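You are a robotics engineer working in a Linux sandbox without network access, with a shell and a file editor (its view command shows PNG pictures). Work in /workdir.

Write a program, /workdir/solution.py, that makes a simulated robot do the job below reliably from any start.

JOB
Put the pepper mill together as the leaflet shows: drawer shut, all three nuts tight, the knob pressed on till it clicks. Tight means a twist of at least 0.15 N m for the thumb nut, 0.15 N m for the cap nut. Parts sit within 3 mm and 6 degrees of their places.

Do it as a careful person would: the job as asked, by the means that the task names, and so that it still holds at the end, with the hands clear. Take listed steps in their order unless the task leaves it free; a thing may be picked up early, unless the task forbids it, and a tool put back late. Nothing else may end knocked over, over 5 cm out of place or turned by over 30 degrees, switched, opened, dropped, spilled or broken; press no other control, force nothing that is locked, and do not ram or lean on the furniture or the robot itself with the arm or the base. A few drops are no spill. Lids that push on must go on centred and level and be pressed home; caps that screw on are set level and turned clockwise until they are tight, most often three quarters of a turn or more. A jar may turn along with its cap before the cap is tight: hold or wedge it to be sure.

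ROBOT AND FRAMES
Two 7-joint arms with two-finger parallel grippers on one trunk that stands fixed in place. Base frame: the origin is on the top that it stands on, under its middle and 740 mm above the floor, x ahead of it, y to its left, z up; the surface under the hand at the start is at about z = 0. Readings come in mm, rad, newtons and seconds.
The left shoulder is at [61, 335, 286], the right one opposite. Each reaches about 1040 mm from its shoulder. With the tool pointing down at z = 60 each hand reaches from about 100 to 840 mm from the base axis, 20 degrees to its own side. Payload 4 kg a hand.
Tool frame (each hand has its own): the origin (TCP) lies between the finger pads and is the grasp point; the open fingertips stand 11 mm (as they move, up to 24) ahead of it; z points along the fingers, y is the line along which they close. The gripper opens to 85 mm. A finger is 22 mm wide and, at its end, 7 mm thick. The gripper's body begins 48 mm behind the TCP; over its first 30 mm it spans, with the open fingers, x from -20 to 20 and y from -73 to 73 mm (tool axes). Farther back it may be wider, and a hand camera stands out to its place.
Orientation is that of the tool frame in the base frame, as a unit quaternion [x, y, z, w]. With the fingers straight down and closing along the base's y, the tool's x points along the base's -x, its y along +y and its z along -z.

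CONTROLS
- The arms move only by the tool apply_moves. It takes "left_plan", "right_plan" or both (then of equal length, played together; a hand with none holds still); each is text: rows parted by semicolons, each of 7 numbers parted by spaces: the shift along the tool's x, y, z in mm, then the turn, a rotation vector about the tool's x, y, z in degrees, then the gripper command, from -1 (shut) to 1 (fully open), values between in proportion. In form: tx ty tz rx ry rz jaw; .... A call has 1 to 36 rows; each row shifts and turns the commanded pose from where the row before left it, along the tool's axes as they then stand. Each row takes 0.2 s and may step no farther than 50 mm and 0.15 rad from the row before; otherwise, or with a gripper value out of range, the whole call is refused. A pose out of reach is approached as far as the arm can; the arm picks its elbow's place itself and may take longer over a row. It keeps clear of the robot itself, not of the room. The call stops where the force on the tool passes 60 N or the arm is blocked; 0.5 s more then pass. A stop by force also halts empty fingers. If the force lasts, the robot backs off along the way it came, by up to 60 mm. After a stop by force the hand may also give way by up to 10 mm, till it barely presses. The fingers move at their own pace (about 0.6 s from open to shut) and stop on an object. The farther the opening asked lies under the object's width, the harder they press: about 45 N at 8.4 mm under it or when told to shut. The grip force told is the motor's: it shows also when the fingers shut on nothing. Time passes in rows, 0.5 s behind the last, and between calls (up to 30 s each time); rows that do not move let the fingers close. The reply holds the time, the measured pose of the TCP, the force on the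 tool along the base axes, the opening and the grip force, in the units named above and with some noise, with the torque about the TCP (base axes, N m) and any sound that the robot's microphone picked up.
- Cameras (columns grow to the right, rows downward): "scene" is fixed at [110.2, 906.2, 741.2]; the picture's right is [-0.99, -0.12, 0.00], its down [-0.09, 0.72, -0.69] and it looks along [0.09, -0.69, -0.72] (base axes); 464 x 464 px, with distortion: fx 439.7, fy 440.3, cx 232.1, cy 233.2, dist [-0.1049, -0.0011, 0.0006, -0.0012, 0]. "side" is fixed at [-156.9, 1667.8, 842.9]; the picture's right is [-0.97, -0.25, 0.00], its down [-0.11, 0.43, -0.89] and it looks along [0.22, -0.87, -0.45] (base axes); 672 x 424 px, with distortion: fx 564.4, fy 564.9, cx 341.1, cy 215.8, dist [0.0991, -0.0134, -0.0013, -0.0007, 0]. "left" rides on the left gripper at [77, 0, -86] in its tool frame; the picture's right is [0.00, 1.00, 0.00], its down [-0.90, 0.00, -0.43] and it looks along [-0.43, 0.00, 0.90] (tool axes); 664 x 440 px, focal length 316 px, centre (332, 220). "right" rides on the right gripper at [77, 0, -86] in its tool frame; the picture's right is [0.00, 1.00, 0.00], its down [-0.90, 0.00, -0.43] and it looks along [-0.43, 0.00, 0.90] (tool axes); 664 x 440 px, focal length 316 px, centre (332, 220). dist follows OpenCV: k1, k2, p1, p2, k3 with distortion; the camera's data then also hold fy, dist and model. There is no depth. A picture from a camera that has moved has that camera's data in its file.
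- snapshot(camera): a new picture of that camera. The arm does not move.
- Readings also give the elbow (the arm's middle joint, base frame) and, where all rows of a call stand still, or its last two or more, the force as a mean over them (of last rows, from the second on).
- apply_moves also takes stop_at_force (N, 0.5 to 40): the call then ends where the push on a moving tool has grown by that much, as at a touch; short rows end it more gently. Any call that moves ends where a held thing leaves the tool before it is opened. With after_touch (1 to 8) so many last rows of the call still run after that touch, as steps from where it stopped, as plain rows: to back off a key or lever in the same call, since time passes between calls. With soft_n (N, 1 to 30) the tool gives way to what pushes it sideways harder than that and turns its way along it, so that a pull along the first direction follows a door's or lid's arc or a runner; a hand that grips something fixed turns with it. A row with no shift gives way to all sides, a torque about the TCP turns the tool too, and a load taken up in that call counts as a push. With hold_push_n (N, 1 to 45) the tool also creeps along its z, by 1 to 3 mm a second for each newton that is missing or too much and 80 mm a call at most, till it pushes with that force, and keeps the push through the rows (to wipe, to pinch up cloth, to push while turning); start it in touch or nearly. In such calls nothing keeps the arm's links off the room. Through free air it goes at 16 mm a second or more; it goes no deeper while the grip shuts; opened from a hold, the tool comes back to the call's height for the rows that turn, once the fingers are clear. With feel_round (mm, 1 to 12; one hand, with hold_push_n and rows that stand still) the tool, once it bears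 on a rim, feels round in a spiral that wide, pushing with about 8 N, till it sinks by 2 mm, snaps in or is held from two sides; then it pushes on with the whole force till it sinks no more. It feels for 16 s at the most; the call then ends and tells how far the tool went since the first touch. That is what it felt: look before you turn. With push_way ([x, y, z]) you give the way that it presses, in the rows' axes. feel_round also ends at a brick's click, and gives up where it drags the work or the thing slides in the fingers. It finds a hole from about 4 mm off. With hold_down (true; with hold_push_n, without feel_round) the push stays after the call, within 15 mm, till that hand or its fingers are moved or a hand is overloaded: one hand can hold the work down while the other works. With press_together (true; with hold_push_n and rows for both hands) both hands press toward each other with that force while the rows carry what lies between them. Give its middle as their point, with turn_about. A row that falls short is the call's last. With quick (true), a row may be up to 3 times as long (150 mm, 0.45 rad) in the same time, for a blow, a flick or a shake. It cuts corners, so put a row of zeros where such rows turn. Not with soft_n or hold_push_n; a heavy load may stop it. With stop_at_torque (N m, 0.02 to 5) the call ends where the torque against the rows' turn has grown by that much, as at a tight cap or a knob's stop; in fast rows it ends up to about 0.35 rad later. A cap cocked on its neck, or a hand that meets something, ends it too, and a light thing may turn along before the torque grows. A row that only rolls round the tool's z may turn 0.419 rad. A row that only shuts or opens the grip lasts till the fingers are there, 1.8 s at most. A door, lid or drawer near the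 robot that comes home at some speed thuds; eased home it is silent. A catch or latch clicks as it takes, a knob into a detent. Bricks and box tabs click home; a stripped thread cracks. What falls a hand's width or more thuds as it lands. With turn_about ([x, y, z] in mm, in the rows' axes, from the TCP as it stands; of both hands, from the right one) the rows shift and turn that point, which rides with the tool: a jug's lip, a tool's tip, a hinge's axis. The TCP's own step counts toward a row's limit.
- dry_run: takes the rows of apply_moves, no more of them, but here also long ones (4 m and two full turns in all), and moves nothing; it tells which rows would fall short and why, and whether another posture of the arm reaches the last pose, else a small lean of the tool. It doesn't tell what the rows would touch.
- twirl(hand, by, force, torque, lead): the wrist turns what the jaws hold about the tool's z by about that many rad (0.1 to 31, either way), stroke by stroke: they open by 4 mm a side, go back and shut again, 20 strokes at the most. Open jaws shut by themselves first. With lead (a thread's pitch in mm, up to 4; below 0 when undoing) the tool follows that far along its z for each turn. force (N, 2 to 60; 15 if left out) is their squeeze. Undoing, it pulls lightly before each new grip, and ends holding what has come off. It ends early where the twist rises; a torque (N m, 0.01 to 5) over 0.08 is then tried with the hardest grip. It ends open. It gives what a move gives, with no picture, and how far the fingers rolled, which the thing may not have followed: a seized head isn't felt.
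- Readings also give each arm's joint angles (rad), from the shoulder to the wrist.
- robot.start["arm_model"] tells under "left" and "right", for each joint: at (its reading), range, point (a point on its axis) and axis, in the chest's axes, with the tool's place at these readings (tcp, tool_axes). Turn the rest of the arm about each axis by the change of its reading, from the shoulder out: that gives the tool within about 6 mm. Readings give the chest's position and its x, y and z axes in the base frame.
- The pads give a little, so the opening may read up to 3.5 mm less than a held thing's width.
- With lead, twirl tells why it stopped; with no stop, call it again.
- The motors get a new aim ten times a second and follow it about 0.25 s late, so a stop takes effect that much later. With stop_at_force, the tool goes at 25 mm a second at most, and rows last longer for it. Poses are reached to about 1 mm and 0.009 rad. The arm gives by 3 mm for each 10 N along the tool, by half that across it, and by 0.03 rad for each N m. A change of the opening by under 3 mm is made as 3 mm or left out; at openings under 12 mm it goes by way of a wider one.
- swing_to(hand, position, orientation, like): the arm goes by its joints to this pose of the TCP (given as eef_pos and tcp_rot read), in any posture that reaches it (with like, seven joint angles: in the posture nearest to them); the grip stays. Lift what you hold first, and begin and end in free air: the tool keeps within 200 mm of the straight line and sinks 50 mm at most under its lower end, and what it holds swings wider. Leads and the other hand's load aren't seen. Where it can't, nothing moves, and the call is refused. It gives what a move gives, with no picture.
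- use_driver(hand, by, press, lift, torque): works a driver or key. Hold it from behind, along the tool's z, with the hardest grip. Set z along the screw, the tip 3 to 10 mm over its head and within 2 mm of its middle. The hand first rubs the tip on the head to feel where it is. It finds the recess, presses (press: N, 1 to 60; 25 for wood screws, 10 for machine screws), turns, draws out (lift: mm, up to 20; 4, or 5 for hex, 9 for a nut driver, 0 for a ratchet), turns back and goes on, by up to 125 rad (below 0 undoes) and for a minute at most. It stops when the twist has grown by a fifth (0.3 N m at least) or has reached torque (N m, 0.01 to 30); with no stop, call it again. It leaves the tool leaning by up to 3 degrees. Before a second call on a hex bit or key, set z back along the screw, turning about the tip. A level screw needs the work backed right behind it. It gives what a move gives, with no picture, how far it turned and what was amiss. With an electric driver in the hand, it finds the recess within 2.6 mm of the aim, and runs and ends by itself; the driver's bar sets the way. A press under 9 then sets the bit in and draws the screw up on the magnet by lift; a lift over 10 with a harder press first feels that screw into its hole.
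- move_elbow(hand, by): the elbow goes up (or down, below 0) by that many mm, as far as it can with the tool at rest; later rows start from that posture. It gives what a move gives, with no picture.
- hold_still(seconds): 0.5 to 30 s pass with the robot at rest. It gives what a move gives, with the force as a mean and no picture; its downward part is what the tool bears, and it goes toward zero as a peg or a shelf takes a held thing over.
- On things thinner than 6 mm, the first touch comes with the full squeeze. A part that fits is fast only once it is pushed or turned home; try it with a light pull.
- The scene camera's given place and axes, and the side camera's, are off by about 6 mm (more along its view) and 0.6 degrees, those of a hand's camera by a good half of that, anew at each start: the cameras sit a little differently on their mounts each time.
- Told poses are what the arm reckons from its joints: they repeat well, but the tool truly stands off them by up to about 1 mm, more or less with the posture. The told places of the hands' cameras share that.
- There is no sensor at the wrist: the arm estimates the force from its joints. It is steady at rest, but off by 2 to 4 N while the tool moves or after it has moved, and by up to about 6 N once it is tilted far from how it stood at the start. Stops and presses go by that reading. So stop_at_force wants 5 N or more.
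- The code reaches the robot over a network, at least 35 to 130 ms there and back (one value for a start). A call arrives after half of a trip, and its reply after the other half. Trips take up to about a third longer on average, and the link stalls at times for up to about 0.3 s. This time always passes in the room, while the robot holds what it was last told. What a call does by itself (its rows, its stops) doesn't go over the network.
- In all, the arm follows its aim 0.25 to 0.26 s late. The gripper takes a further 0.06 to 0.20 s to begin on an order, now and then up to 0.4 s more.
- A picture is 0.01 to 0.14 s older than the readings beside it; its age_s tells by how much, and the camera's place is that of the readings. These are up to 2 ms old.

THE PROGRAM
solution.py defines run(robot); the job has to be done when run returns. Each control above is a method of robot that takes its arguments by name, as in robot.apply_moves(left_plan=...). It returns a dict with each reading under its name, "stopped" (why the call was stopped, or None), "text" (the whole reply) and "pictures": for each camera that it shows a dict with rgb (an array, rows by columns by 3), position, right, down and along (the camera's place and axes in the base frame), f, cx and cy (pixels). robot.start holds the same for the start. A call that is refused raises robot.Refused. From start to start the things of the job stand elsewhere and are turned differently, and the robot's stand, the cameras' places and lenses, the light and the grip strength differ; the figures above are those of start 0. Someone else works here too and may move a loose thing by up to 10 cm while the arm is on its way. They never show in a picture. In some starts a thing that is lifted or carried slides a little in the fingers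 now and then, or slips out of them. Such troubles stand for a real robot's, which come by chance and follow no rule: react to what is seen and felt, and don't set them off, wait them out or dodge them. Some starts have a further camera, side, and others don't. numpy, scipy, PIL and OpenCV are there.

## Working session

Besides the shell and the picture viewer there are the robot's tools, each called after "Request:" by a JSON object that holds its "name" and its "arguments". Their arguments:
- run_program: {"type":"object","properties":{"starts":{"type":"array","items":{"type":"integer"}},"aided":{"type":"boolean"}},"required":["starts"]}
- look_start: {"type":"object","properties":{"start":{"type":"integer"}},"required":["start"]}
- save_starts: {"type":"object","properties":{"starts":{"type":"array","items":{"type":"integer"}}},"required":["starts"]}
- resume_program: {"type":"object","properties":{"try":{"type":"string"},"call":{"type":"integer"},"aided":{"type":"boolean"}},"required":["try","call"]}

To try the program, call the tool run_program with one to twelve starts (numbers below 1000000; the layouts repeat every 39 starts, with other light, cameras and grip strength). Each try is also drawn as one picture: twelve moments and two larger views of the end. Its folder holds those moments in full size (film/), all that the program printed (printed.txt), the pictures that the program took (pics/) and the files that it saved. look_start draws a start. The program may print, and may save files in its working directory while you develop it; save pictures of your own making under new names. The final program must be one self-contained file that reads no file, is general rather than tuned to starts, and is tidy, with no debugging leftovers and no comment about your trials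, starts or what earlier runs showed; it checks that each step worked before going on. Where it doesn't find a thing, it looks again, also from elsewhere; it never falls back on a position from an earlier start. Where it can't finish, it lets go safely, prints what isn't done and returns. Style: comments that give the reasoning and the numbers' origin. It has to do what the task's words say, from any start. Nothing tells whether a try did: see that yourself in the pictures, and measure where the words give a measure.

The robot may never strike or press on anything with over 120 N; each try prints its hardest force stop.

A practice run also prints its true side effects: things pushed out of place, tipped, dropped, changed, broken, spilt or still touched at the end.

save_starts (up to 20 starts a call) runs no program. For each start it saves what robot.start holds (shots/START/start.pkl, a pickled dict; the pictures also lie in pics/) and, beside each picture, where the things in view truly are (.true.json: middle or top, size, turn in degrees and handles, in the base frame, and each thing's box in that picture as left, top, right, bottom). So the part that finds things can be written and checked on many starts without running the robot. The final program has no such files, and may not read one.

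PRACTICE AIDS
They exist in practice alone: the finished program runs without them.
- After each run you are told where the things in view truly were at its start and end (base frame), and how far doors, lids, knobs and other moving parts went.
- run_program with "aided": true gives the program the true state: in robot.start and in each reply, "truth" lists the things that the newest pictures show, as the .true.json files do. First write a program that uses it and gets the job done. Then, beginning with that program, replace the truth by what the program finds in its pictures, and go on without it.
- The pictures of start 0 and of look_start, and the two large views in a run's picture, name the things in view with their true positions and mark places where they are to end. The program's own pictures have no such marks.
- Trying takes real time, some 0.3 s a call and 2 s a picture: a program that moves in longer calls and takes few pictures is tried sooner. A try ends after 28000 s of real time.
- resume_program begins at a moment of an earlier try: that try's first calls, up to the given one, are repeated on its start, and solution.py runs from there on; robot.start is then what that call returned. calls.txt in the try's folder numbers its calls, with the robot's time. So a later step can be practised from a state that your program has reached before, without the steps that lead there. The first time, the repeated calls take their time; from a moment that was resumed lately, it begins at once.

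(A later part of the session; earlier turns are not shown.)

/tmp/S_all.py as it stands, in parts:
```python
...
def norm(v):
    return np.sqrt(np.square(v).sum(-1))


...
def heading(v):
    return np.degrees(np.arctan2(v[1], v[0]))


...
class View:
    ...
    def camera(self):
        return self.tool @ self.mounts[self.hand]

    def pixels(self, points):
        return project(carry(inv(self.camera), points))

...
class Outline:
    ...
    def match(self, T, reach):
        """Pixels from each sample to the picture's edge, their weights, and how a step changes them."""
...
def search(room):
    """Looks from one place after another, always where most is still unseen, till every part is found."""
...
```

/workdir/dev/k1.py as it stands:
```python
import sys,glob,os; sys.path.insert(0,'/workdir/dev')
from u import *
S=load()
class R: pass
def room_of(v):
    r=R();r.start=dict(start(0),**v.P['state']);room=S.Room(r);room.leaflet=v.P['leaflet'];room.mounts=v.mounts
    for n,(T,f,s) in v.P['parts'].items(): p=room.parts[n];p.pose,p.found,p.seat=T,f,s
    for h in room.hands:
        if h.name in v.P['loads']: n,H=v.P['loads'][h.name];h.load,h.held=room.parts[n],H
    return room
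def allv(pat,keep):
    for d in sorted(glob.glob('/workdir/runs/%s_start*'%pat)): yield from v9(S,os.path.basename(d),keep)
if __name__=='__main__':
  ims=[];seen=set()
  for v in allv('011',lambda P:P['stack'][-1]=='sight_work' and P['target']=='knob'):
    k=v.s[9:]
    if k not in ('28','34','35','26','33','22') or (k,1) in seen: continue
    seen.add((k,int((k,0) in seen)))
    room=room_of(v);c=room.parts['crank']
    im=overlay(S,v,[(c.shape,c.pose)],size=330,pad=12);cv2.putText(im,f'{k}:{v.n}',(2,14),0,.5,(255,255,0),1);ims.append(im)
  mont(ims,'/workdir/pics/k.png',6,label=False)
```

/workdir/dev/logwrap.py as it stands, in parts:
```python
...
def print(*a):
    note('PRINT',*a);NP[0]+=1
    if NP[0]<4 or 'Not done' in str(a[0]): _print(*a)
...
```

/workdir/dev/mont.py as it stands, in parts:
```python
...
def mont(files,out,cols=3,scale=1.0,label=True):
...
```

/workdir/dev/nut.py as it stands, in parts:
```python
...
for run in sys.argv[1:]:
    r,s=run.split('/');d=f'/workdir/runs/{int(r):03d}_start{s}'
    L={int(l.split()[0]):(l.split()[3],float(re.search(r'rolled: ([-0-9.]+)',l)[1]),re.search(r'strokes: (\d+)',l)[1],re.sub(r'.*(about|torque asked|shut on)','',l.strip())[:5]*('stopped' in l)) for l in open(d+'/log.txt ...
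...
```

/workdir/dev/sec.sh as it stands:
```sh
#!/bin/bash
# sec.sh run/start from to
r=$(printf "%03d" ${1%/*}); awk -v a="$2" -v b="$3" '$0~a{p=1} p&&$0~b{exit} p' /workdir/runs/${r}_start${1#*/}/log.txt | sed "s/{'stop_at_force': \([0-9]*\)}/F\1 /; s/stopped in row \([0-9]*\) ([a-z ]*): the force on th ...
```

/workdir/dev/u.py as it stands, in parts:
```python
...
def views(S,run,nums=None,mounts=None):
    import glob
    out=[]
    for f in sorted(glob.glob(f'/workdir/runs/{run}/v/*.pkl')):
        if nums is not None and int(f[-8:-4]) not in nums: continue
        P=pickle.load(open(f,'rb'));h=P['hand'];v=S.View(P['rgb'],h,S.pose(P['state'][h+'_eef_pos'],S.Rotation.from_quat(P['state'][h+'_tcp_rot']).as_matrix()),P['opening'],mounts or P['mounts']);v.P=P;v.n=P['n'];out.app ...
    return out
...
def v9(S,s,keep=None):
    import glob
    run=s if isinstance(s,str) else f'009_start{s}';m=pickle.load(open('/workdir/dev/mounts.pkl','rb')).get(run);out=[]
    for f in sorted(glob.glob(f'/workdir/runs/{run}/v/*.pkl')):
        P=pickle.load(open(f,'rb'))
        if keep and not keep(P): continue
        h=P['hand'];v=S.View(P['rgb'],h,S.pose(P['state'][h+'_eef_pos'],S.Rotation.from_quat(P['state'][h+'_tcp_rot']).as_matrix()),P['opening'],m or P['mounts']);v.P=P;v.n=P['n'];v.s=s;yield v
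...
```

View /workdir/pics/k.png

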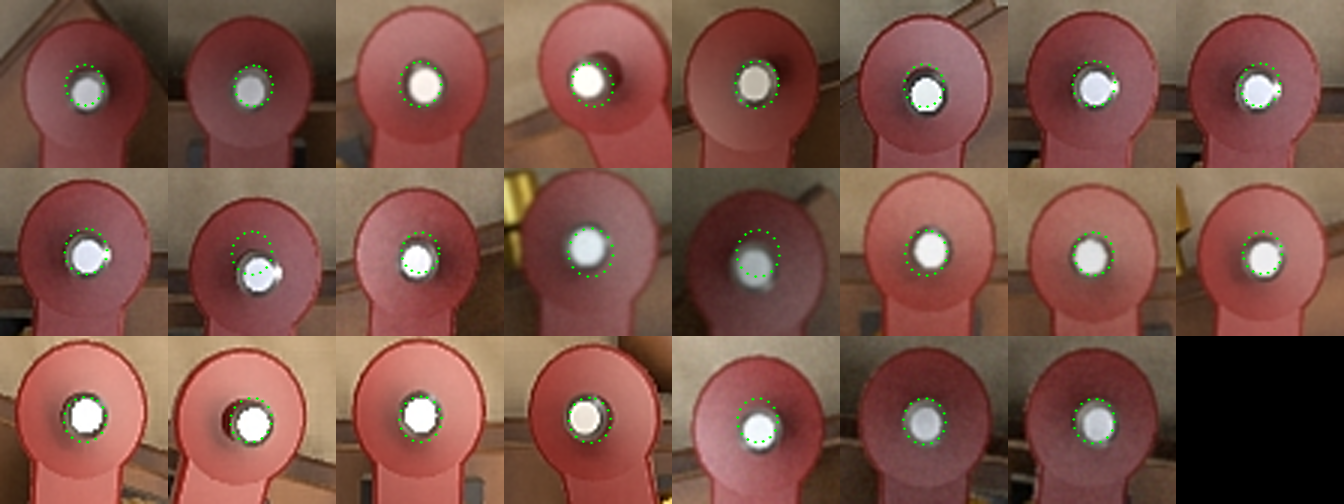

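```bash
cd /workdir; cat > dev/pecks.py <<'E'
import glob,re,collections,sys
H=collections.defaultdict(list)
for d in sorted(glob.glob('/workdir/runs/%s_start*'%sys.argv[1])):
    part=None;n=0
    for l in open(d+'/log.txt'):
        m=re.match(r'   # load (.*?) (True|False)',l)
        if m: part=m[1].rstrip(' 12')
        if "'stop_at_force': 6" in l and float(re.search(r', ([-0-9.]+)\] yaw',l)[1])>80: n+=1
        if n and ('# fitted' in l or 'PRINT' in l or '# loose' in l): H[part].append(n if n<3 else f"{n}@{d.split('start')[1]}");n=0
for k,v in H.items(): print(k,len(v),'ones',v.count(1),[x for x in v if x!=1])
E
python3 dev/pecks.py '01[01]'; dev/sec.sh 11/28 '===== stack bridge' '^266 ' | grep -E '#|F6' | sed 's/ Tz[-0-9.]*//; s/apply //' | cut -c1-135 | awk '/F6/{n++; if(n>3 && n%5) next} {print}'; echo; dev/sec.sh 11/30 '===== fit_cap' '^576 ' | grep -E '#|F6' | sed 's/ Tz[-0-9.]*//; s/apply //' | cut -c1-135 | awk '/F6/{n++; if(n>3 && n%5) next} {print}'; echo;  dev/sec.sh 11/32 '^484 ' '^620 ' | grep -E '#' | grep -v '# case'| cut -c1-135
```

```text
case 9 ones 9 []
ring burr 22 ones 22 []
shaft 22 ones 22 []
hopper 22 ones 22 []
bridge 23 ones 0 [2, 2, 2, 2, 2, 2, 2, 2, '21@7', '4@9', 2, 2, 2, 2, '4@24', 2, '27@28', 2, 2, 2, '4@33', 2, 2]
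thumb nut 44 ones 43 ['3@10']
spacer 17 ones 1 [2, 2, 2, 2, 2, 2, 2, 2, 2, 2, 2, 2, 2, 2, 2, 2]
crank 17 ones 17 []
cap nut 21 ones 14 [2, '3@20', '26@30', '26@32', '26@32', '26@32', '26@32']
knob 19 ones 0 ['7@11', '4@13', 2, '11@16', '3@20', '7@22', '15@24', '26@26', '21@26', '18@28', '4@28', '15@30', '26@33', '26@33', '11@33', '24@34', '26@35', '26@35', '26@35']
   # ===== stack bridge
   # loose bridge [0.97] [-0.3 -0.3 -0.0] 0
   # loose bridge [0.98] [-0.0 -0.6 0.0] 0
   # load bridge True 0.93 0.93 [-0.2 -0.13 -0.25] [-0.0 -0.16 0.13] before [-0.6 0.1 0.1] 0 after [-0.4 -0.0 0.3]
   # case [0.96 0.0] moved [-0.14 0.2 0.1] [-0.2 -0.7 -0.5] [-0.55 0.58]
   # load bridge True 0.93 0.93 [0.05 -0.01 -0.11] [-0.03 0.03 -0.0] before [-0.4 0.1 -0.2] 0 after [-0.5 0.0 -0.0]
   # case [0.94 0.0] moved [0.03 0.06 -0.06] [-0.2 -0.8 -0.5] [-0.55 0.58]
214 378s l F6 [341.6 -166.0 135.1] yaw-171.5 tilt0.1 F[-0.5 1.5 -1.5] w21.8 
215 380s l F6 [341.8 -166.5 130.7] yaw-171.6 tilt0.3 F[-0.6 1.1 -0.9] w21.8 !! STOP 8
217 384s l F6 [341.9 -166.4 130.7] yaw-171.6 tilt0.3 F[-1.6 0.5 -1.9] w21.8 !! STOP 8
221 390s l F6 [341.6 -165.6 130.5] yaw-171.5 tilt0.1 F[0.5 0.3 -2.4] w21.8 !! STOP 7
231 404s l F6 [341.8 -164.9 130.4] yaw-171.5 tilt0.2 F[-0.3 0.0 -3.3] w21.8 !! STOP 8
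241 419s l F6 [341.8 -166.6 130.9] yaw-171.5 tilt0.4 F[-0.3 1.3 -5.7] w21.8 !! STOP 7
251 434s l F6 [340.9 -166.2 129.9] yaw-171.5 tilt0.3 F[2.2 1.6 -3.0] w21.8 !! STOP 8
261 448s l F6 [341.7 -165.7 130.4] yaw-171.7 tilt0.4 F[-0.8 -0.3 -2.7] w21.8 !! STOP 7
   # PRINT stack: the bridge catches 5 mm over its place

   # ===== fit_cap
   # loose cap nut [1.0] [0.2 -0.3 -0.5] 0
   # loose cap nut [0.99] [0.2 -0.2 -0.5] 0
   # load cap nut True 0.89 0.98 [1.56 -0.08 0.13] [0.0 0.03 0.0] before [0.4 0.1 2.6] 0 after [1.7 1.0 2.5]
   # case [0.96 0.33] moved [0.12 0.01 -0.01] [0.5 -0.1 -0.5] [-0.46 -0.39]
   # load cap nut True 0.86 0.96 [0.12 0.04 0.09] [0.0 0.02 0.0] before [2.3 0.3 2.1] 0 after [2.4 0.3 2.0]
   # case [0.94 0.0] moved [0.05 -0.09 -0.1] [0.6 -0.2 -0.5] [-0.46 -0.39]
525 1140s r F6 [332.8 -35.4 177.3] yaw30.9 tilt0.1 F[-0.2 -0.1 0.9] w22.0 !! STOP 6
527 1143s r F6 [333.8 -35.1 177.2] yaw30.9 tilt0.1 F[0.7 0.1 0.1] w22.0 !! STOP 6
529 1145s r F6 [333.1 -34.5 177.5] yaw30.9 tilt0.1 F[1.2 0.5 0.7] w22.0 !! STOP 7
533 1151s r F6 [332.6 -35.8 177.1] yaw30.9 tilt0.1 F[0.1 -0.3 0.4] w22.0 !! STOP 7
543 1166s r F6 [334.6 -33.7 173.7] yaw30.9 tilt0.1 F[1.2 -0.4 0.5] w22.0 !! STOP 8
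553 1180s r F6 [335.1 -32.5 177.0] yaw30.9 tilt0.1 F[0.9 -0.2 1.7] w22.0 !! STOP 5
563 1194s r F6 [333.7 -35.6 177.3] yaw30.9 tilt0.1 F[1.1 0.6 1.8] w22.0 !! STOP 7
573 1209s r F6 [332.2 -32.4 177.3] yaw30.9 tilt0.1 F[0.5 0.7 1.4] w22.0 !! STOP 6
   # PRINT fit_cap: the cap nut catches 13 mm over its place

   # PRINT fit_cap: the cap nut has slipped out of the left hand
   # spot cap nut
   # SETTLE cap nut 0.78 lean 46 [1.0 -0.4 2.4] 162
   # loose cap nut [0.89] [-4.1 1.4 -0.5] 162
   # PRINT fit_cap: the cap nut or a neighbour of it has been moved
   # loose cap nut [0.89] [-1.1 1.2 -0.5] 162
   # loose cap nut [0.78] [-1.0 2.3 -0.5] 162
   # load cap nut False 0.74 0.91 [1.04 -0.35 -3.44] [8.53 4.89 0.37] before [-1.9 -0.2 -0.3] 162 after [0.8 0.2 3.0]
   # PRINT fit_cap: the cap nut has slid in the fingers
   # load cap nut True 0.86 0.87 [0.01 -0.23 0.03] [0.01 0.01 0.0] before [-0.1 0.5 3.5] 168 after [0.1 0.5 3.5]
   # loose cap nut [0.91] [0.5 1.8 -0.5] 180
   # loose cap nut [0.99] [0.9 2.0 -0.5] 180
   # loose cap nut [0.86] [1.1 2.4 -0.5] 180
   # load cap nut True 0.82 0.82 [1.32 -0.24 0.02] [-0.0 0.01 -0.0] before [-2.5 0.4 2.2] 180 after [-1.2 0.7 2.2]
   # load cap nut True 0.8 0.86 [0.12 0.03 0.0] [-0.0 -0.0 -0.0] before [-1.3 0.3 1.9] 180 after [-1.1 0.3 1.9]
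   # PRINT fit_cap: the cap nut catches 14 mm over its place
   # load cap nut True 0.82 0.78 [-0.1 -0.05 0.01] [0.0 -0.0 -0.0] before [0.1 0.3 2.6] 180 after [0.1 0.4 2.6]
   # loose cap nut [0.9] [-1.1 1.8 -0.5] 180
   # loose cap nut [1.0] [0.8 1.8 -0.5] 180
   # loose cap nut [0.81] [0.6 2.5 -0.5] 180
```

```bash
cd /workdir; cat > dev/crop.py <<'E'
from k1 import *
# crop.py part run/start:n,n ...
name=sys.argv[1];ims=[]
for a in sys.argv[2:]:
    run,ns=a.split(':'); r,s=run.split('/');run=f'{int(r):03d}_start{s}'
    for v in (v9(S,run,lambda P:P['stack'][-2:][0]==ns and P['target'].startswith(name)) if ns[0].isalpha() else views(S,run,[int(n) for n in ns.split(',')])):
        ts=[t for t in v.P['truth'] if name in t['name']]
        if not ts: continue
        t=min(ts,key=lambda t:S.norm(v.pixels(np.array(t['centre']))-(332,150)));c=np.array(t['centre']);x,y=v.pixels(c).round().astype(int);r=int(max(t['size'])*.8*316/S.norm(c-v.camera[:3,3]))+4
        im=cv2.resize(np.pad(v.rgb,((200,200),(200,200),(0,0)))[y+200-r:y+200+r,x+200-r:x+200+r],(160,160),interpolation=cv2.INTER_CUBIC);im=(255*(im/255.)**.6).astype(np.uint8)
        e=v.camera[:3,3]-c;cv2.putText(im,f"{s}:{v.n} t{t['tilt']} e{S.heading((S.norm(e[:2]),e[2])):.0f}",(2,12),0,.42,(0,0,255),1);ims.append(im)
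mont(ims,'/workdir/pics/k.png',8,label=False)
E
cd dev; python3 crop.py cap 11/32:settle 11/32:fetch 11/24:settle 11/35:settle 10/15:settle 11/24:fetch 11/35:fetch; cd ..; grep -h '# load' runs/01[01]_start*/log.txt | python3 -c "
import sys,re,collections,numpy as np
H=collections.defaultdict(list)
for l in sys.stdin:
    m=re.match(r'   # load (.*?) (True|False) (\S+) (\S+) (\[.*?\]) (\[.*?\]) before (\[.*?\]) (\S+) after (\[.*?\])',l)
    d,b,a=(np.array(eval(m[k])) for k in(5,7,9));H[m[1].rstrip(' 12')].append((m[2]=='True',d,b,a,m[8],m[3],m[4]))
for k,v in H.items():
    ok=[x for x in v if x[0] and x[4] not in('180','168')];print(k,len(ok),'dx pct',np.percentile([x[1][0] for x in ok],[2,16,50,84,98]).round(2),'rms before/after',np.sqrt(np.mean([x[2][:2]**2 for x in ok])).round(2),np.sqrt(np.mean([x[3][:2]**2 for x in ok])).round(2))
    for x in ok:
        if abs(x[1][0])>1.2 and k not in('case','drawer') or np.linalg.norm(x[3])>2.6: print('     ',*x[1:])
"
```

```text
case 8 dx pct [-0.73 -0.56  0.42  0.71  3.58] rms before/after 0.92 0.52
drawer 55 dx pct [-0.57 -0.07  0.34  0.61  1.61] rms before/after 0.75 0.65
      [ 2.23 -0.14  0.  ] [-1.1  2.7 15.6] [ 0.   0.8 15.6] 17 0.56 0.66
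ring burr 52 dx pct [-0.41 -0.05  0.18  0.32  0.58] rms before/after 0.57 0.54
shaft 47 dx pct [-0.44  0.    0.18  0.4   0.93] rms before/after 0.47 0.5
hopper 55 dx pct [-0.56 -0.26  0.01  0.22  0.78] rms before/after 0.67 0.66
bridge 54 dx pct [-0.3  -0.17  0.04  0.16  0.46] rms before/after 0.53 0.51
thumb nut 95 dx pct [-0.83 -0.46 -0.03  0.1   0.19] rms before/after 0.56 0.58
spacer 39 dx pct [-0.31 -0.12  0.04  0.08  0.18] rms before/after 0.51 0.52
crank 39 dx pct [-0.38 -0.03  0.07  0.26  0.49] rms before/after 0.62 0.61
      [ 0.02 -0.12  0.05] [1.4 0.4 3.2] [1.2 0.3 3.1] 4 0.75 0.78
      [ 0.07  0.19 -0.03] [ 1.1 -0.   3.1] [1.  0.1 3.1] 4 0.73 0.87
cap nut 43 dx pct [-0.59 -0.16  0.02  0.16  0.78] rms before/after 0.78 0.77
      [ 1.56 -0.08  0.13] [0.4 0.1 2.6] [1.7 1.  2.5] 0 0.89 0.98
      [0.12 0.04 0.09] [2.3 0.3 2.1] [2.4 0.3 2. ] 0 0.86 0.96
      [-0.09 -0.03 -0.07] [-1.9  1.7 -0.1] [-2.   1.8 -0.1] 179 0.88 0.93
      [-0.11 -0.09  0.07] [0.2 0.6 4.2] [0.1 0.7 4.1] 150 1.0 0.89
knob 52 dx pct [-0.67 -0.21 -0.02  0.19  0.4 ] rms before/after 0.49 0.49
```

View /workdir/pics/k.png

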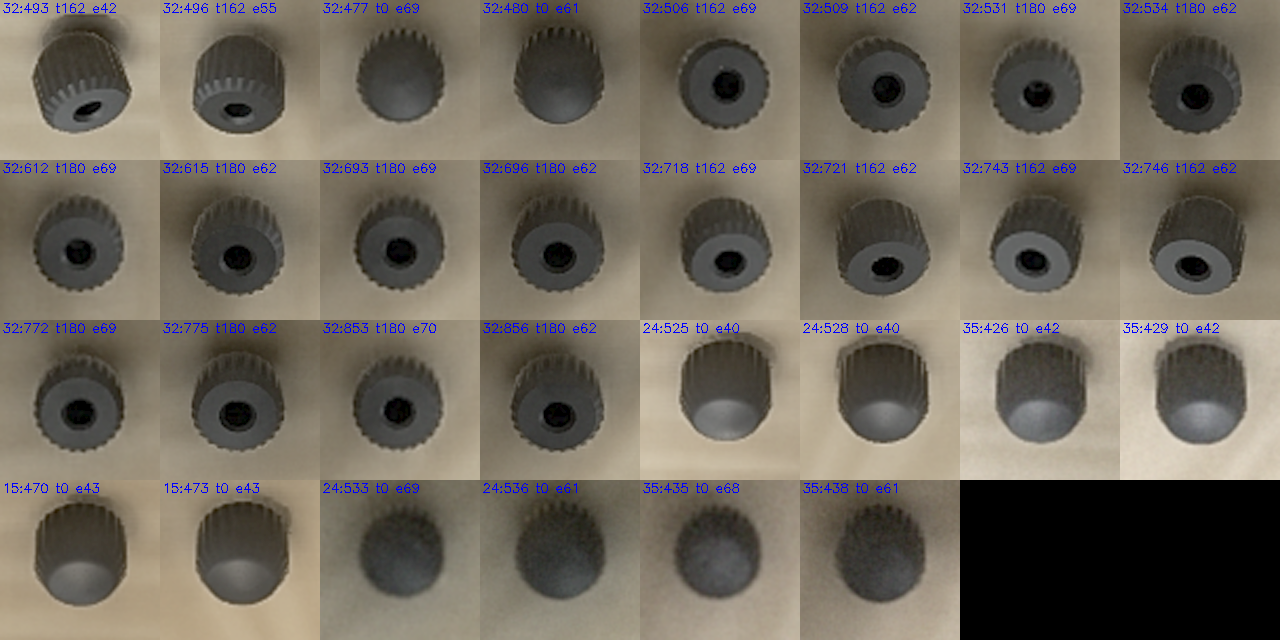

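```bash
cd /workdir && wc -l src/*.py && cat src/80_steps.py
```

```text
    84 src/00_head.py
   140 src/10_shape.py
   121 src/15_parts.py
   169 src/20_view.py
   141 src/30_arm.py
   308 src/40_hand.py
   213 src/50_spot.py
   262 src/60_find.py
   217 src/70_handle.py
   451 src/80_steps.py
    44 src/90_run.py
  2150 total


# ----------------------------------------------------------------------------
# Where the mill is built, and how the two hands share it
# ----------------------------------------------------------------------------

DRAWER_OUT = 106.0  # mm from home at which the drawer's back is just clear of the case's foot
CAGE = 26.0         # an opening that leaves the crank's 20 mm end a little play


def drawer_at(room, out, up):
    return room.case.pose @ shift(0, -out, up) @ room.parts["drawer"].goal


def turning_grip(hand, part, T):
    """The tool's pose round a nut. Strokes go half a turn clockwise, so the wrist starts wound the other way."""
    yaw = heading(T[:3, 3] - hand.arm.shoulder) + 75
    return tool_down(T[:3, 3] + part.tips * Z, yaw) @ shift(z=-tip_ahead(part.holds[0].width))


def sweep(hand, part):
    """The postures of an arm that rolls its hand all round over a nut's place; None if it can't."""
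    Q, usable = hand.arm.solve(turning_grip(hand, part, hand.room.case.pose @ part.goal), spare=0.06)
    Q = np.repeat(Q, 25, 0)
    Q[:, 6] = np.linspace(-3, 3, 25)
    mill = [hand.room.case, *hand.room.fitted()]
    return Q if usable[0] and hand.room.clearance(hand, Q, gripper_balls(34), mill).min() > 5 else None


def turners(room, nut):
    """The hands that can turn a nut, the better first. Turning swings the elbow some 200 mm to either side."""
    ranked = []
    for hand in room.hands:
        Q = sweep(hand, nut)
        if Q is not None:
            points = hand.arm.chain(Q[:1])[0][0]
            wall, reach = from_leaflet(points[3], room.leaflet), norm(points[6, :2] - points[0, :2])
            if wall > 250:
                ranked.append((max(350 - wall, 0) + abs(reach - 450) / 2, hand.name, hand))
    return [hand for *_, hand in sorted(ranked)]


def crank_plan(room, first=0.0):
    """Who turns the cap nut, the crank's heading on the case meanwhile, and the other tool's pose on the crank."""
    cap, crank = room.parts["cap nut"], room.parts["crank"]
    grips = [shift(CRANK_REACH) @ turn(Z, aside) @ tool_down((-4, 0, -2), 180, tilt) @ shift(z=-tip_ahead(CAGE))
             for tilt in (80, 72, 88) for aside in (0, 20, -20)]
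    ways = list(itertools.product(first + np.arange(-180, 180, 15), grips))
    tools = np.array([room.case.pose @ crank.goal @ turn(Z, yaw) @ grip for yaw, grip in ways])
    for turner in turners(room, cap):
        holder, balls = room.other(turner), gripper_balls(CAGE + 20)
        rated = [holder.rate(tools @ shift(z=-back), balls, [room.case, *room.fitted()]) for back in (0, NEAR)]
        centres, radii = holder.arm.balls(rated[0][0], gripper_balls(CAGE))
        apart = (from_balls(centres, *turner.arm.balls(sweep(turner, cap), gripper_balls(34))) - radii).min(1)
        gap = np.min([apart, rated[0][1], rated[1][1]], 0)
        cost = [abs(yaw - first) + 30 * (yaw != first) for yaw, _ in ways] + 3 * np.maximum(15 - gap, 0)
        if gap.max() > 4:
            return turner, *ways[np.where(gap > 4, cost, np.inf).argmin()]
    return None


def in_the_way(room, T):
    """The loose parts in the drawer's lane before that pose of the case, or too close to be taken once it is there."""
    parts = []
    for part in room.resting([room.case]):
        points = carry(inv(T) @ part.pose, part.shape.sparse)
        if (part.name != "drawer" and from_box(points, *LANE).min() < 12
                or T is not room.case.pose and from_box(points, *FOOT).min() < (45 if part.symmetry else 25)):
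            parts.append(part)
    return parts


def workable(room, T):
    """Whether every step can be done with the case in that pose."""
    case, drawer = room.case, room.parts["drawer"]
    grasp = fitting_grasps(drawer)[0]
    if room.from_furniture(carry(T, block((-55, 0, 55), (-196, -130, -62, 0, 62), (10, 60)))).min() < 20:
        return False
    with room.supposing({case: T, **dict.fromkeys(in_the_way(room, T))}):
        tools = [drawer_at(room, out, up) @ grasp.tool for out, up in ((DRAWER_OUT, 0), (0, 0), (-DRAWER_OUT, 132))]
        return (any(np.isfinite(reach_in(hand, drawer, tools, grasp.width, [case])).all() for hand in room.hands)
                and all(turners(room, room.parts[f"thumb nut {k}"]) for k in (1, 2)) and crank_plan(room) is not None)


def berths(room):
    """Poses of the case in which the mill can be built, from the least work to get it there to the most."""
    here = room.case.pose
    places = np.r_[[here[:3, 3]], block(np.arange(150, 520, 30), np.arange(-240, 241, 30), [0])]
    stretch = np.max([np.abs(norm(places[:, :2] - hand.arm.shoulder[:2]) - 480) for hand in room.hands], 0)
    free = room.from_furniture(places)
    usable = (stretch < 195) & (free > 85) & (from_table_edge(room, places) > 50)
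    cramped = np.maximum(stretch - 150, 0) / 12 + np.maximum(120 - free, 0) / 20
    options = [(cramped[0] + 4 * len(in_the_way(room, here)), here)] if stretch[0] < 205 else []
    for k, yaw in itertools.product(np.flatnonzero(usable), range(-180, 180, 30)):
        T = standing(*places[k, :2], yaw_of(here) + yaw)
        work = 8 + cramped[k] + norm(places[k] - here[:3, 3]) / 100 + abs(yaw) / 90 + 4 * len(in_the_way(room, T))
        options.append((work + room.whim(1)[0] / 4, T))
    return (T for _, T in sorted(options, key=lambda option: option[0]) if workable(room, T))


def case_carrier(room, T):
    """A hand and a grip that can take the case where it stands and set it down in that pose."""
    with room.supposing(dict.fromkeys(in_the_way(room, T))):
        for hand, grasp, _ in ranked_grasps(room, room.case):
            if np.isfinite(reach_in(hand, room.case, [T @ grasp.tool], grasp.width)[0]):
                return hand, grasp
    return None


def make_room(room):
    """Brings the case to where both hands can work on it, if it isn't there, and clears the drawer's lane."""
    for _ in range(10):
        if room.berth is None or np.abs(room.berth - room.case.pose)[:3].sum() < 20 \
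                and abs(yaw_of(inv(room.berth) @ room.case.pose)) < 10:
            room.berth = next((T for T in berths(room) if T is room.case.pose or case_carrier(room, T)), None)
        if room.berth is None:
            break
        parts = in_the_way(room, room.berth)
        if parts:
            restage(room, parts[room.chance.integers(len(parts))])
        elif room.berth is room.case.pose:
            return
        else:
            T, room.berth = room.berth, None
            carrier = case_carrier(room, T)
            if carrier:
                take(room, carrier[0], room.case, carrier[1])
                put_down(room, carrier[0], T)
    raise Trouble("no place where the drawer can go into the case")


# ----------------------------------------------------------------------------
# The leaflet's steps. Each can be run again after a miss and goes on from where things stand.
# ----------------------------------------------------------------------------

TWIST = 0.33  # N m: the 0.15 asked for, with a margin for the wrist's reading, which is off by up to 0.15

# Where to try next when a part catches on an edge: rings 0.7 mm apart, which is about the parts' play.
PECKS = [radius * np.array([np.cos(angle), np.sin(angle), 0])
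         for radius, count in ((0.7, 5), (1.4, 8), (2.1, 8)) for angle in np.arange(count) * 2 * np.pi / count]


def sight_work(room, hand, place=None):
    """One picture shows both the case and the load, so that the camera's own error drops out between them."""
    view = hand.look(place)
    sits = sight_load(hand, view)
    sight_case(room, view)
    if not sits:
        raise Trouble(f"the {hand.load.name} has slid in the fingers")


def come_off(part, why):
    part.seat, part.found, part.unsure, part.done, part.wound = None, False, True, False, 0.0
    return Trouble(f"the {part.name} {why}")


def slide_drawer(room):
    drawer = room.parts["drawer"]
    if drawer.seat is None:
        make_room(room)
        hand = fetch(room, drawer, lambda held: [drawer_at(room, DRAWER_OUT, 0)])

        def at(out, up):
            return drawer_at(room, out, up) @ inv(hand.held)

        hand.go(at(-DRAWER_OUT, 132))  # from before the case its camera sees too little of it
        sight_work(room, hand)
        hand.go(at(DRAWER_OUT, 75))
        # The opening is 7 mm higher than the drawer's body, but its front only just passes under the top.
        if not sight_load(hand, hand.look(at(DRAWER_OUT, 3.5))):
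            raise Trouble("the drawer has slid in the fingers")
        hand.line(at(DRAWER_OUT - 3, 3.5))
        if not hand.line(at(60, 3.5), 3, stop_at_force=7):
            hand.line(at(DRAWER_OUT, 3.5), 10)
            room.case.unsure = True
            raise Trouble("the drawer has caught")
        hand.line(at(14, 0.3), 6)
        hand.line(at(-1, 0), 2)
        let_go(hand)
        room.set_seat(drawer, drawer.goal)
        hand.way_out, room.berth = hand.aim[:3, 3] + 60 * Z, None
    shut_drawer(room)


def shut_drawer(room):
    """Looks whether the drawer is home, and if it isn't, pushes it there by its knob."""
    drawer, mill = room.parts["drawer"], [room.case, *room.fitted()]
    grasp = fitting_grasps(drawer)[0]
    hand = min(room.hands, key=lambda h: reach_in(h, drawer, [drawer.pose @ grasp.tool], grasp.width, mill)[0])
    drawer.done = False
    for _ in range(3):
        hand.go(drawer.pose @ grasp.tool @ shift(z=-60))
        hand.fingers(60)
        view = hand.look()
        sight_case(room, view)
        seat = sight_fitted(room, view, drawer, (0.3, 8, 0, 0, 0, 0),
                            [shift(y=-out) @ drawer.goal for out in range(0, 60, 6)])
        if seat is None:
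            room.case.unsure = True
            raise come_off(drawer, "is not in the case")
        room.set_seat(drawer, seat)
        if drawer.goal[1, 3] - seat[1, 3] < 1.2:
            drawer.done = True
            return
        hand.fingers(grasp.width + SPARE)
        hand.line(drawer.pose @ grasp.tool @ shift(z=-55))
        hand.reach(drawer.pose @ grasp.tool, "the drawer's knob")
        hand.fingers(0)
        hand.line(drawer_at(room, -1.5, 0) @ grasp.tool, 2)
        hand.fingers(grasp.width + SPARE)
        room.set_seat(drawer, drawer.goal)
        hand.way_out = hand.aim[:3, 3] + 60 * Z
    raise Trouble("the drawer does not shut")


def lower(hand, goal, within):
    """Lowers the load toward a pose by touch, trying beside where it catches; how high over it that ends."""
    centre = aside = np.zeros(3)
    lowest, pecks = np.inf, None
    for count in range(26):
        # The crank's square has 7 degrees of play, so its tries are also turned a little.
        twist = 4 * ((count + 1) % 3 - 1) if hand.load.name == "crank" else 0
        tool = pose(aside) @ goal @ turn(Z, twist) @ inv(hand.held)
        hand.line(shift(z=hand.aim[2, 3] - tool[2, 3] + (4 if count else -3)) @ tool)
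        hand.line(shift(z=-3) @ tool, 1.2, stop_at_force=6)
        height = hand.tool[2, 3] - tool[2, 3]
        if height < within:
            return height
        if height < lowest - 2.5:  # past one edge and on the next
            lowest, centre, pecks = height, aside, itertools.cycle(PECKS)
        aside = centre + next(pecks)
    raise Trouble(f"the {hand.load.name} catches {height:.0f} mm over its place")


def bring(room, part, seat, within=2.5):
    """Fetches a part and lowers it on the mill. seat() is its pose on the case, by the latest picture."""
    def goals(held):  # a round part is so turned that the fingers close across the line of the posts
        spins = [0] if part.symmetry == 360 else np.array([0, 180]) - (0 if part.symmetry else yaw_of(inv(held)))
        return [room.case.pose @ seat() @ turn(Z, spin) for spin in spins]

    hand = fetch(room, part, goals)
    k = reach_in(hand, part, goals(hand.held) @ inv(hand.held), hand.gripped, [room.case, *room.fitted()]).argmin()

    def at(height):
        T = goals(hand.held)[k]
        return shift(z=height - T[2, 3]) @ T @ inv(hand.held)

    top = max(carry(p.pose, p.shape.hull)[:, 2].max() for p in [room.case, *room.fitted()])
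    hand.go(at(top + 20))
    sight_work(room, hand)
    sight_work(room, hand, at(part.ledges[0] + 8))
    return hand, lower(hand, goals(hand.held)[k], within)


def leave(room, hand, seat):
    """Lets go of a part on the mill and looks whether it stays as it should."""
    part = hand.load
    let_go(hand, 10)
    room.set_seat(part, seat)
    hand.back_out()
    view = hand.look()
    sight_case(room, view)
    # The crank's end hangs down. One picture tells a height only to about 2 mm; the next ledge is 9 mm up.
    droops = (0, 8) if part.name == "crank" else (0,)
    seen = sight_fitted(room, view, part, (1, 1, 1.5, 2, 3, 3 * bool(part.symmetry)), [seat @ turn(Y, a) for a in droops])
    if seen is None or norm((inv(seat) @ seen)[:3, 3]) > 4.5 or lean(seen) > 8 + max(droops):
        raise come_off(part, "does not sit as it should")


def on_shaft(room, part, yaw=0.0):
    """A part's place on the case, but centred on the shaft's top as that stands."""
    return standing(*room.parts["shaft"].seat[:2, 3], yaw, part.goal[2, 3])


def stack(room, name):
    """The parts that are simply set in or on: ring burr, shaft, hopper, bridge and spacer."""
    part = room.parts[name]

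    def seat():
        return on_shaft(room, part) if SHAFT_TOP in part.ledges else part.goal

    if part.seat is None:
        leave(room, bring(room, part, seat)[0], seat())
    part.done = True


def start_nut(room, nut):
    def seat():
        return on_shaft(room, nut) if SHAFT_TOP in nut.ledges else nut.goal

    if nut.seat is None:
        hand, height = bring(room, nut, seat, RUN_DOWN + 1.6)
        leave(room, hand, shift(z=height) @ seat())


def screw_down(room, hand, nut, tight=True):
    """Turns a nut down till it is tight, or else only till it is nearly on its seat."""
    whole, stopped = 2 * np.pi * RUN_DOWN, ""
    for _ in range(12):
        hand.go(turning_grip(hand, nut, nut.pose) @ shift(z=-30))
        hand.fingers(34)
        view, before = hand.look(), room.case.pose
        sight_case(room, view, nut.goal)
        seen = sight_fitted(room, view, nut, (0.4, 0.4, 3, 0, 0, 0))
        if seen is None:
            raise come_off(nut, "is not on its thread")
        # The twist is proven by the wrist's reading, by the whole mill turning along on the table (at about
        # 0.45 N m) or by the hardest grip slipping (at 0.3 to 0.4 N m). Even if the wrist doesn't feel that,
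        # it must have slipped once the fingers have rolled four turns more than the thread is long.
        felt = "torque asked" in stopped or "too hard" in stopped or yaw_of(inv(before) @ room.case.pose) < -8
        nut.done = seen[2, 3] - nut.goal[2, 3] < 3 and nut.wound > whole + (-3 if felt else 25)
        to_run = whole + (4 if tight else -4.5) - nut.wound
        if nut.done or not tight and to_run < 1:
            return
        hand.reach(turning_grip(hand, nut, nut.pose), f"the {nut.name}")
        # While the nut runs freely, a lighter grip drags the case about less.
        force, by = (30, min(to_run, 31)) if to_run > 1 else (60, 5.5)
        reply = hand.call("twirl", hand=hand.name, by=float(by), force=force, torque=TWIST, lead=1.0)
        hand.aim, hand.asked, stopped = hand.tool, hand.opening, reply["stopped"] or ""
        nut.wound += reply["fingers rolled"]
        left = max(whole - nut.wound, 0) / (2 * np.pi)
        room.set_seat(nut, shift(z=nut.goal[2, 3] + left - nut.seat[2, 3]) @ nut.seat)
    raise Trouble(f"the {nut.name} does not get tight")


def thumb_nuts(room):
    """The bridge rocks on the hopper's rim, so the first nut is only drawn tight when the second is down too."""
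    first, second = room.parts["thumb nut 1"], room.parts["thumb nut 2"]
    for nut, tight in ((first, False), (second, True), (first, True)):
        if not nut.done:
            start_nut(room, nut)
            hands = turners(room, nut)
            if not hands:
                raise Trouble(f"no hand has room to turn the {nut.name}")
            screw_down(room, hands[0], nut, tight)


def set_square(room, hand, yaw):
    """Feels for the flats of the shaft's square and turns them to that heading on the case."""
    def at(angle, back=0.0):
        place = carry(room.parts["shaft"].pose, (0, 0, SQUARE_FOOT + 2.5 - SHAFT_FOOT))
        return tool_down(place, angle) @ shift(z=-tip_ahead(8) - back)

    middle = angle = heading(room.case.pose[:3, 3] - hand.arm.shoulder)
    guesses, misfit = middle + np.arange(-45, 45), np.zeros(90)
    hand.go(at(angle, NEAR))
    hand.fingers(20)
    sight_case(room, hand.look())
    for _ in range(8):
        hand.reach(at(angle), "the shaft")
        hand.fingers(0)
        if hand.opening < 7.5:  # across the flats, within 4 degrees
            hand.line(at(angle + wrap(yaw_of(room.case.pose) + yaw - angle, 90)))
            return hand.fingers(20)
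        off = np.radians(guesses - angle)
        misfit = misfit / 2 + (7 * (np.abs(np.cos(off)) + np.abs(np.sin(off))) - hand.opening) ** 2
        angle = guesses[misfit.argmin()]
        hand.fingers(20)
    raise Trouble("the flats of the shaft's square are not to be felt")


def planned(room, first=0.0):
    plan = crank_plan(room, first)
    if plan is None:
        raise Trouble("the hands have no room to hold the crank and turn the cap nut")
    return plan


def fit_crank(room):
    crank = room.parts["crank"]
    if crank.seat is None:
        hand, yaw, _ = planned(room)
        set_square(room, hand, yaw)
        leave(room, bring(room, crank, lambda: on_shaft(room, crank, yaw))[0], on_shaft(room, crank, yaw))
    crank.done = True


def turn_crank(room, wanted):
    """Looks at the crank and turns it by its hub to the heading wanted(present heading)."""
    crank, hand = room.parts["crank"], planned(room)[0]
    for _ in range(6):
        # Rolling by rows swings the elbow out, so the way is made in parts, each about the arm's own bearing.
        by = np.clip(wrap(wanted(yaw_of(crank.seat)) - yaw_of(crank.seat)), -70, 70)
        bearing = heading(crank.pose[:3, 3] - hand.arm.shoulder)
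        grasp = min(fitting_grasps(crank), key=lambda g: abs(wrap(yaw_of(crank.pose @ g.tool) + by / 2 - bearing)))
        hand.go(crank.pose @ grasp.tool @ shift(z=-NEAR - 10))
        hand.fingers(50)
        view = hand.look()
        sight_case(room, view)
        before, now = yaw_of(crank.seat), sight_crank(room, view)
        room.set_seat(crank, on_shaft(room, crank, now))
        by = np.clip(wrap(wanted(now) - now), -70, 70)
        if abs(by) < 2:
            return
        if abs(wrap(now - before)) < 15 and hand.line(crank.pose @ grasp.tool, 5, stop_at_force=10):
            hand.fingers(grasp.width - 4)
            hand.line(crank.pose @ turn(Z, by) @ grasp.tool)
            hand.fingers(40)
    raise Trouble("the crank does not turn")


def fit_cap(room):
    """The shaft would turn along with the cap nut, so the other hand's fingers stand round the crank's end."""
    cap, crank = room.parts["cap nut"], room.parts["crank"]
    if cap.done:
        return
    start_nut(room, cap)
    turn_crank(room, lambda now: planned(room, now)[1])
    turner, _, grip = planned(room, yaw_of(crank.seat))
    holder = room.other(turner)
    holder.go(crank.pose @ grip @ shift(z=-NEAR))
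    holder.fingers(CAGE + 20)
    holder.reach(crank.pose @ grip, "the crank's end")
    holder.fingers(CAGE)
    holder.steadying = True
    try:
        screw_down(room, turner, cap)
    finally:
        holder.steadying = False
        holder.fingers(CAGE + 20)
        turner.park(holder.joints[None])
        holder.back_out()


def fit_knob(room):
    """The crank is first laid along the bridge, as the leaflet draws it."""
    knob, crank = room.parts["knob"], room.parts["crank"]

    def seat():
        return crank.seat @ inv(crank.goal) @ knob.goal

    if knob.seat is None:
        turn_crank(room, lambda now: 0.0)
        room.heard = ""
        hand, height = bring(room, knob, seat, 10)
        leave(room, hand, shift(z=height) @ seat())
    # Along the knob's sides the pads would slide, so the shut fingertips press on its top.
    for force in (28, 38):  # push fits take 24 N at the most
        if "snap" not in room.heard:
            hand = min(turners(room, room.parts["cap nut"]) or room.hands, key=lambda h: h.parked)
            top = carry(room.case.pose @ seat(), (0, 0, knob.shape.high[2]))
            tool = tool_down(top, heading(top - hand.arm.shoulder)) @ shift(z=-tip_ahead(0))
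            hand.go(tool @ shift(z=-NEAR))
            hand.fingers(0)
            hand.line(tool @ shift(z=-12), 10)
            hand.line(tool @ shift(z=force / 2), 1, stop_at_force=force)  # the arm gives 3 mm for 10 N
            hand.back_out()
    if "snap" not in room.heard:
        raise Trouble("the knob has not clicked")
    room.set_seat(knob, seat())
    knob.done = True
```

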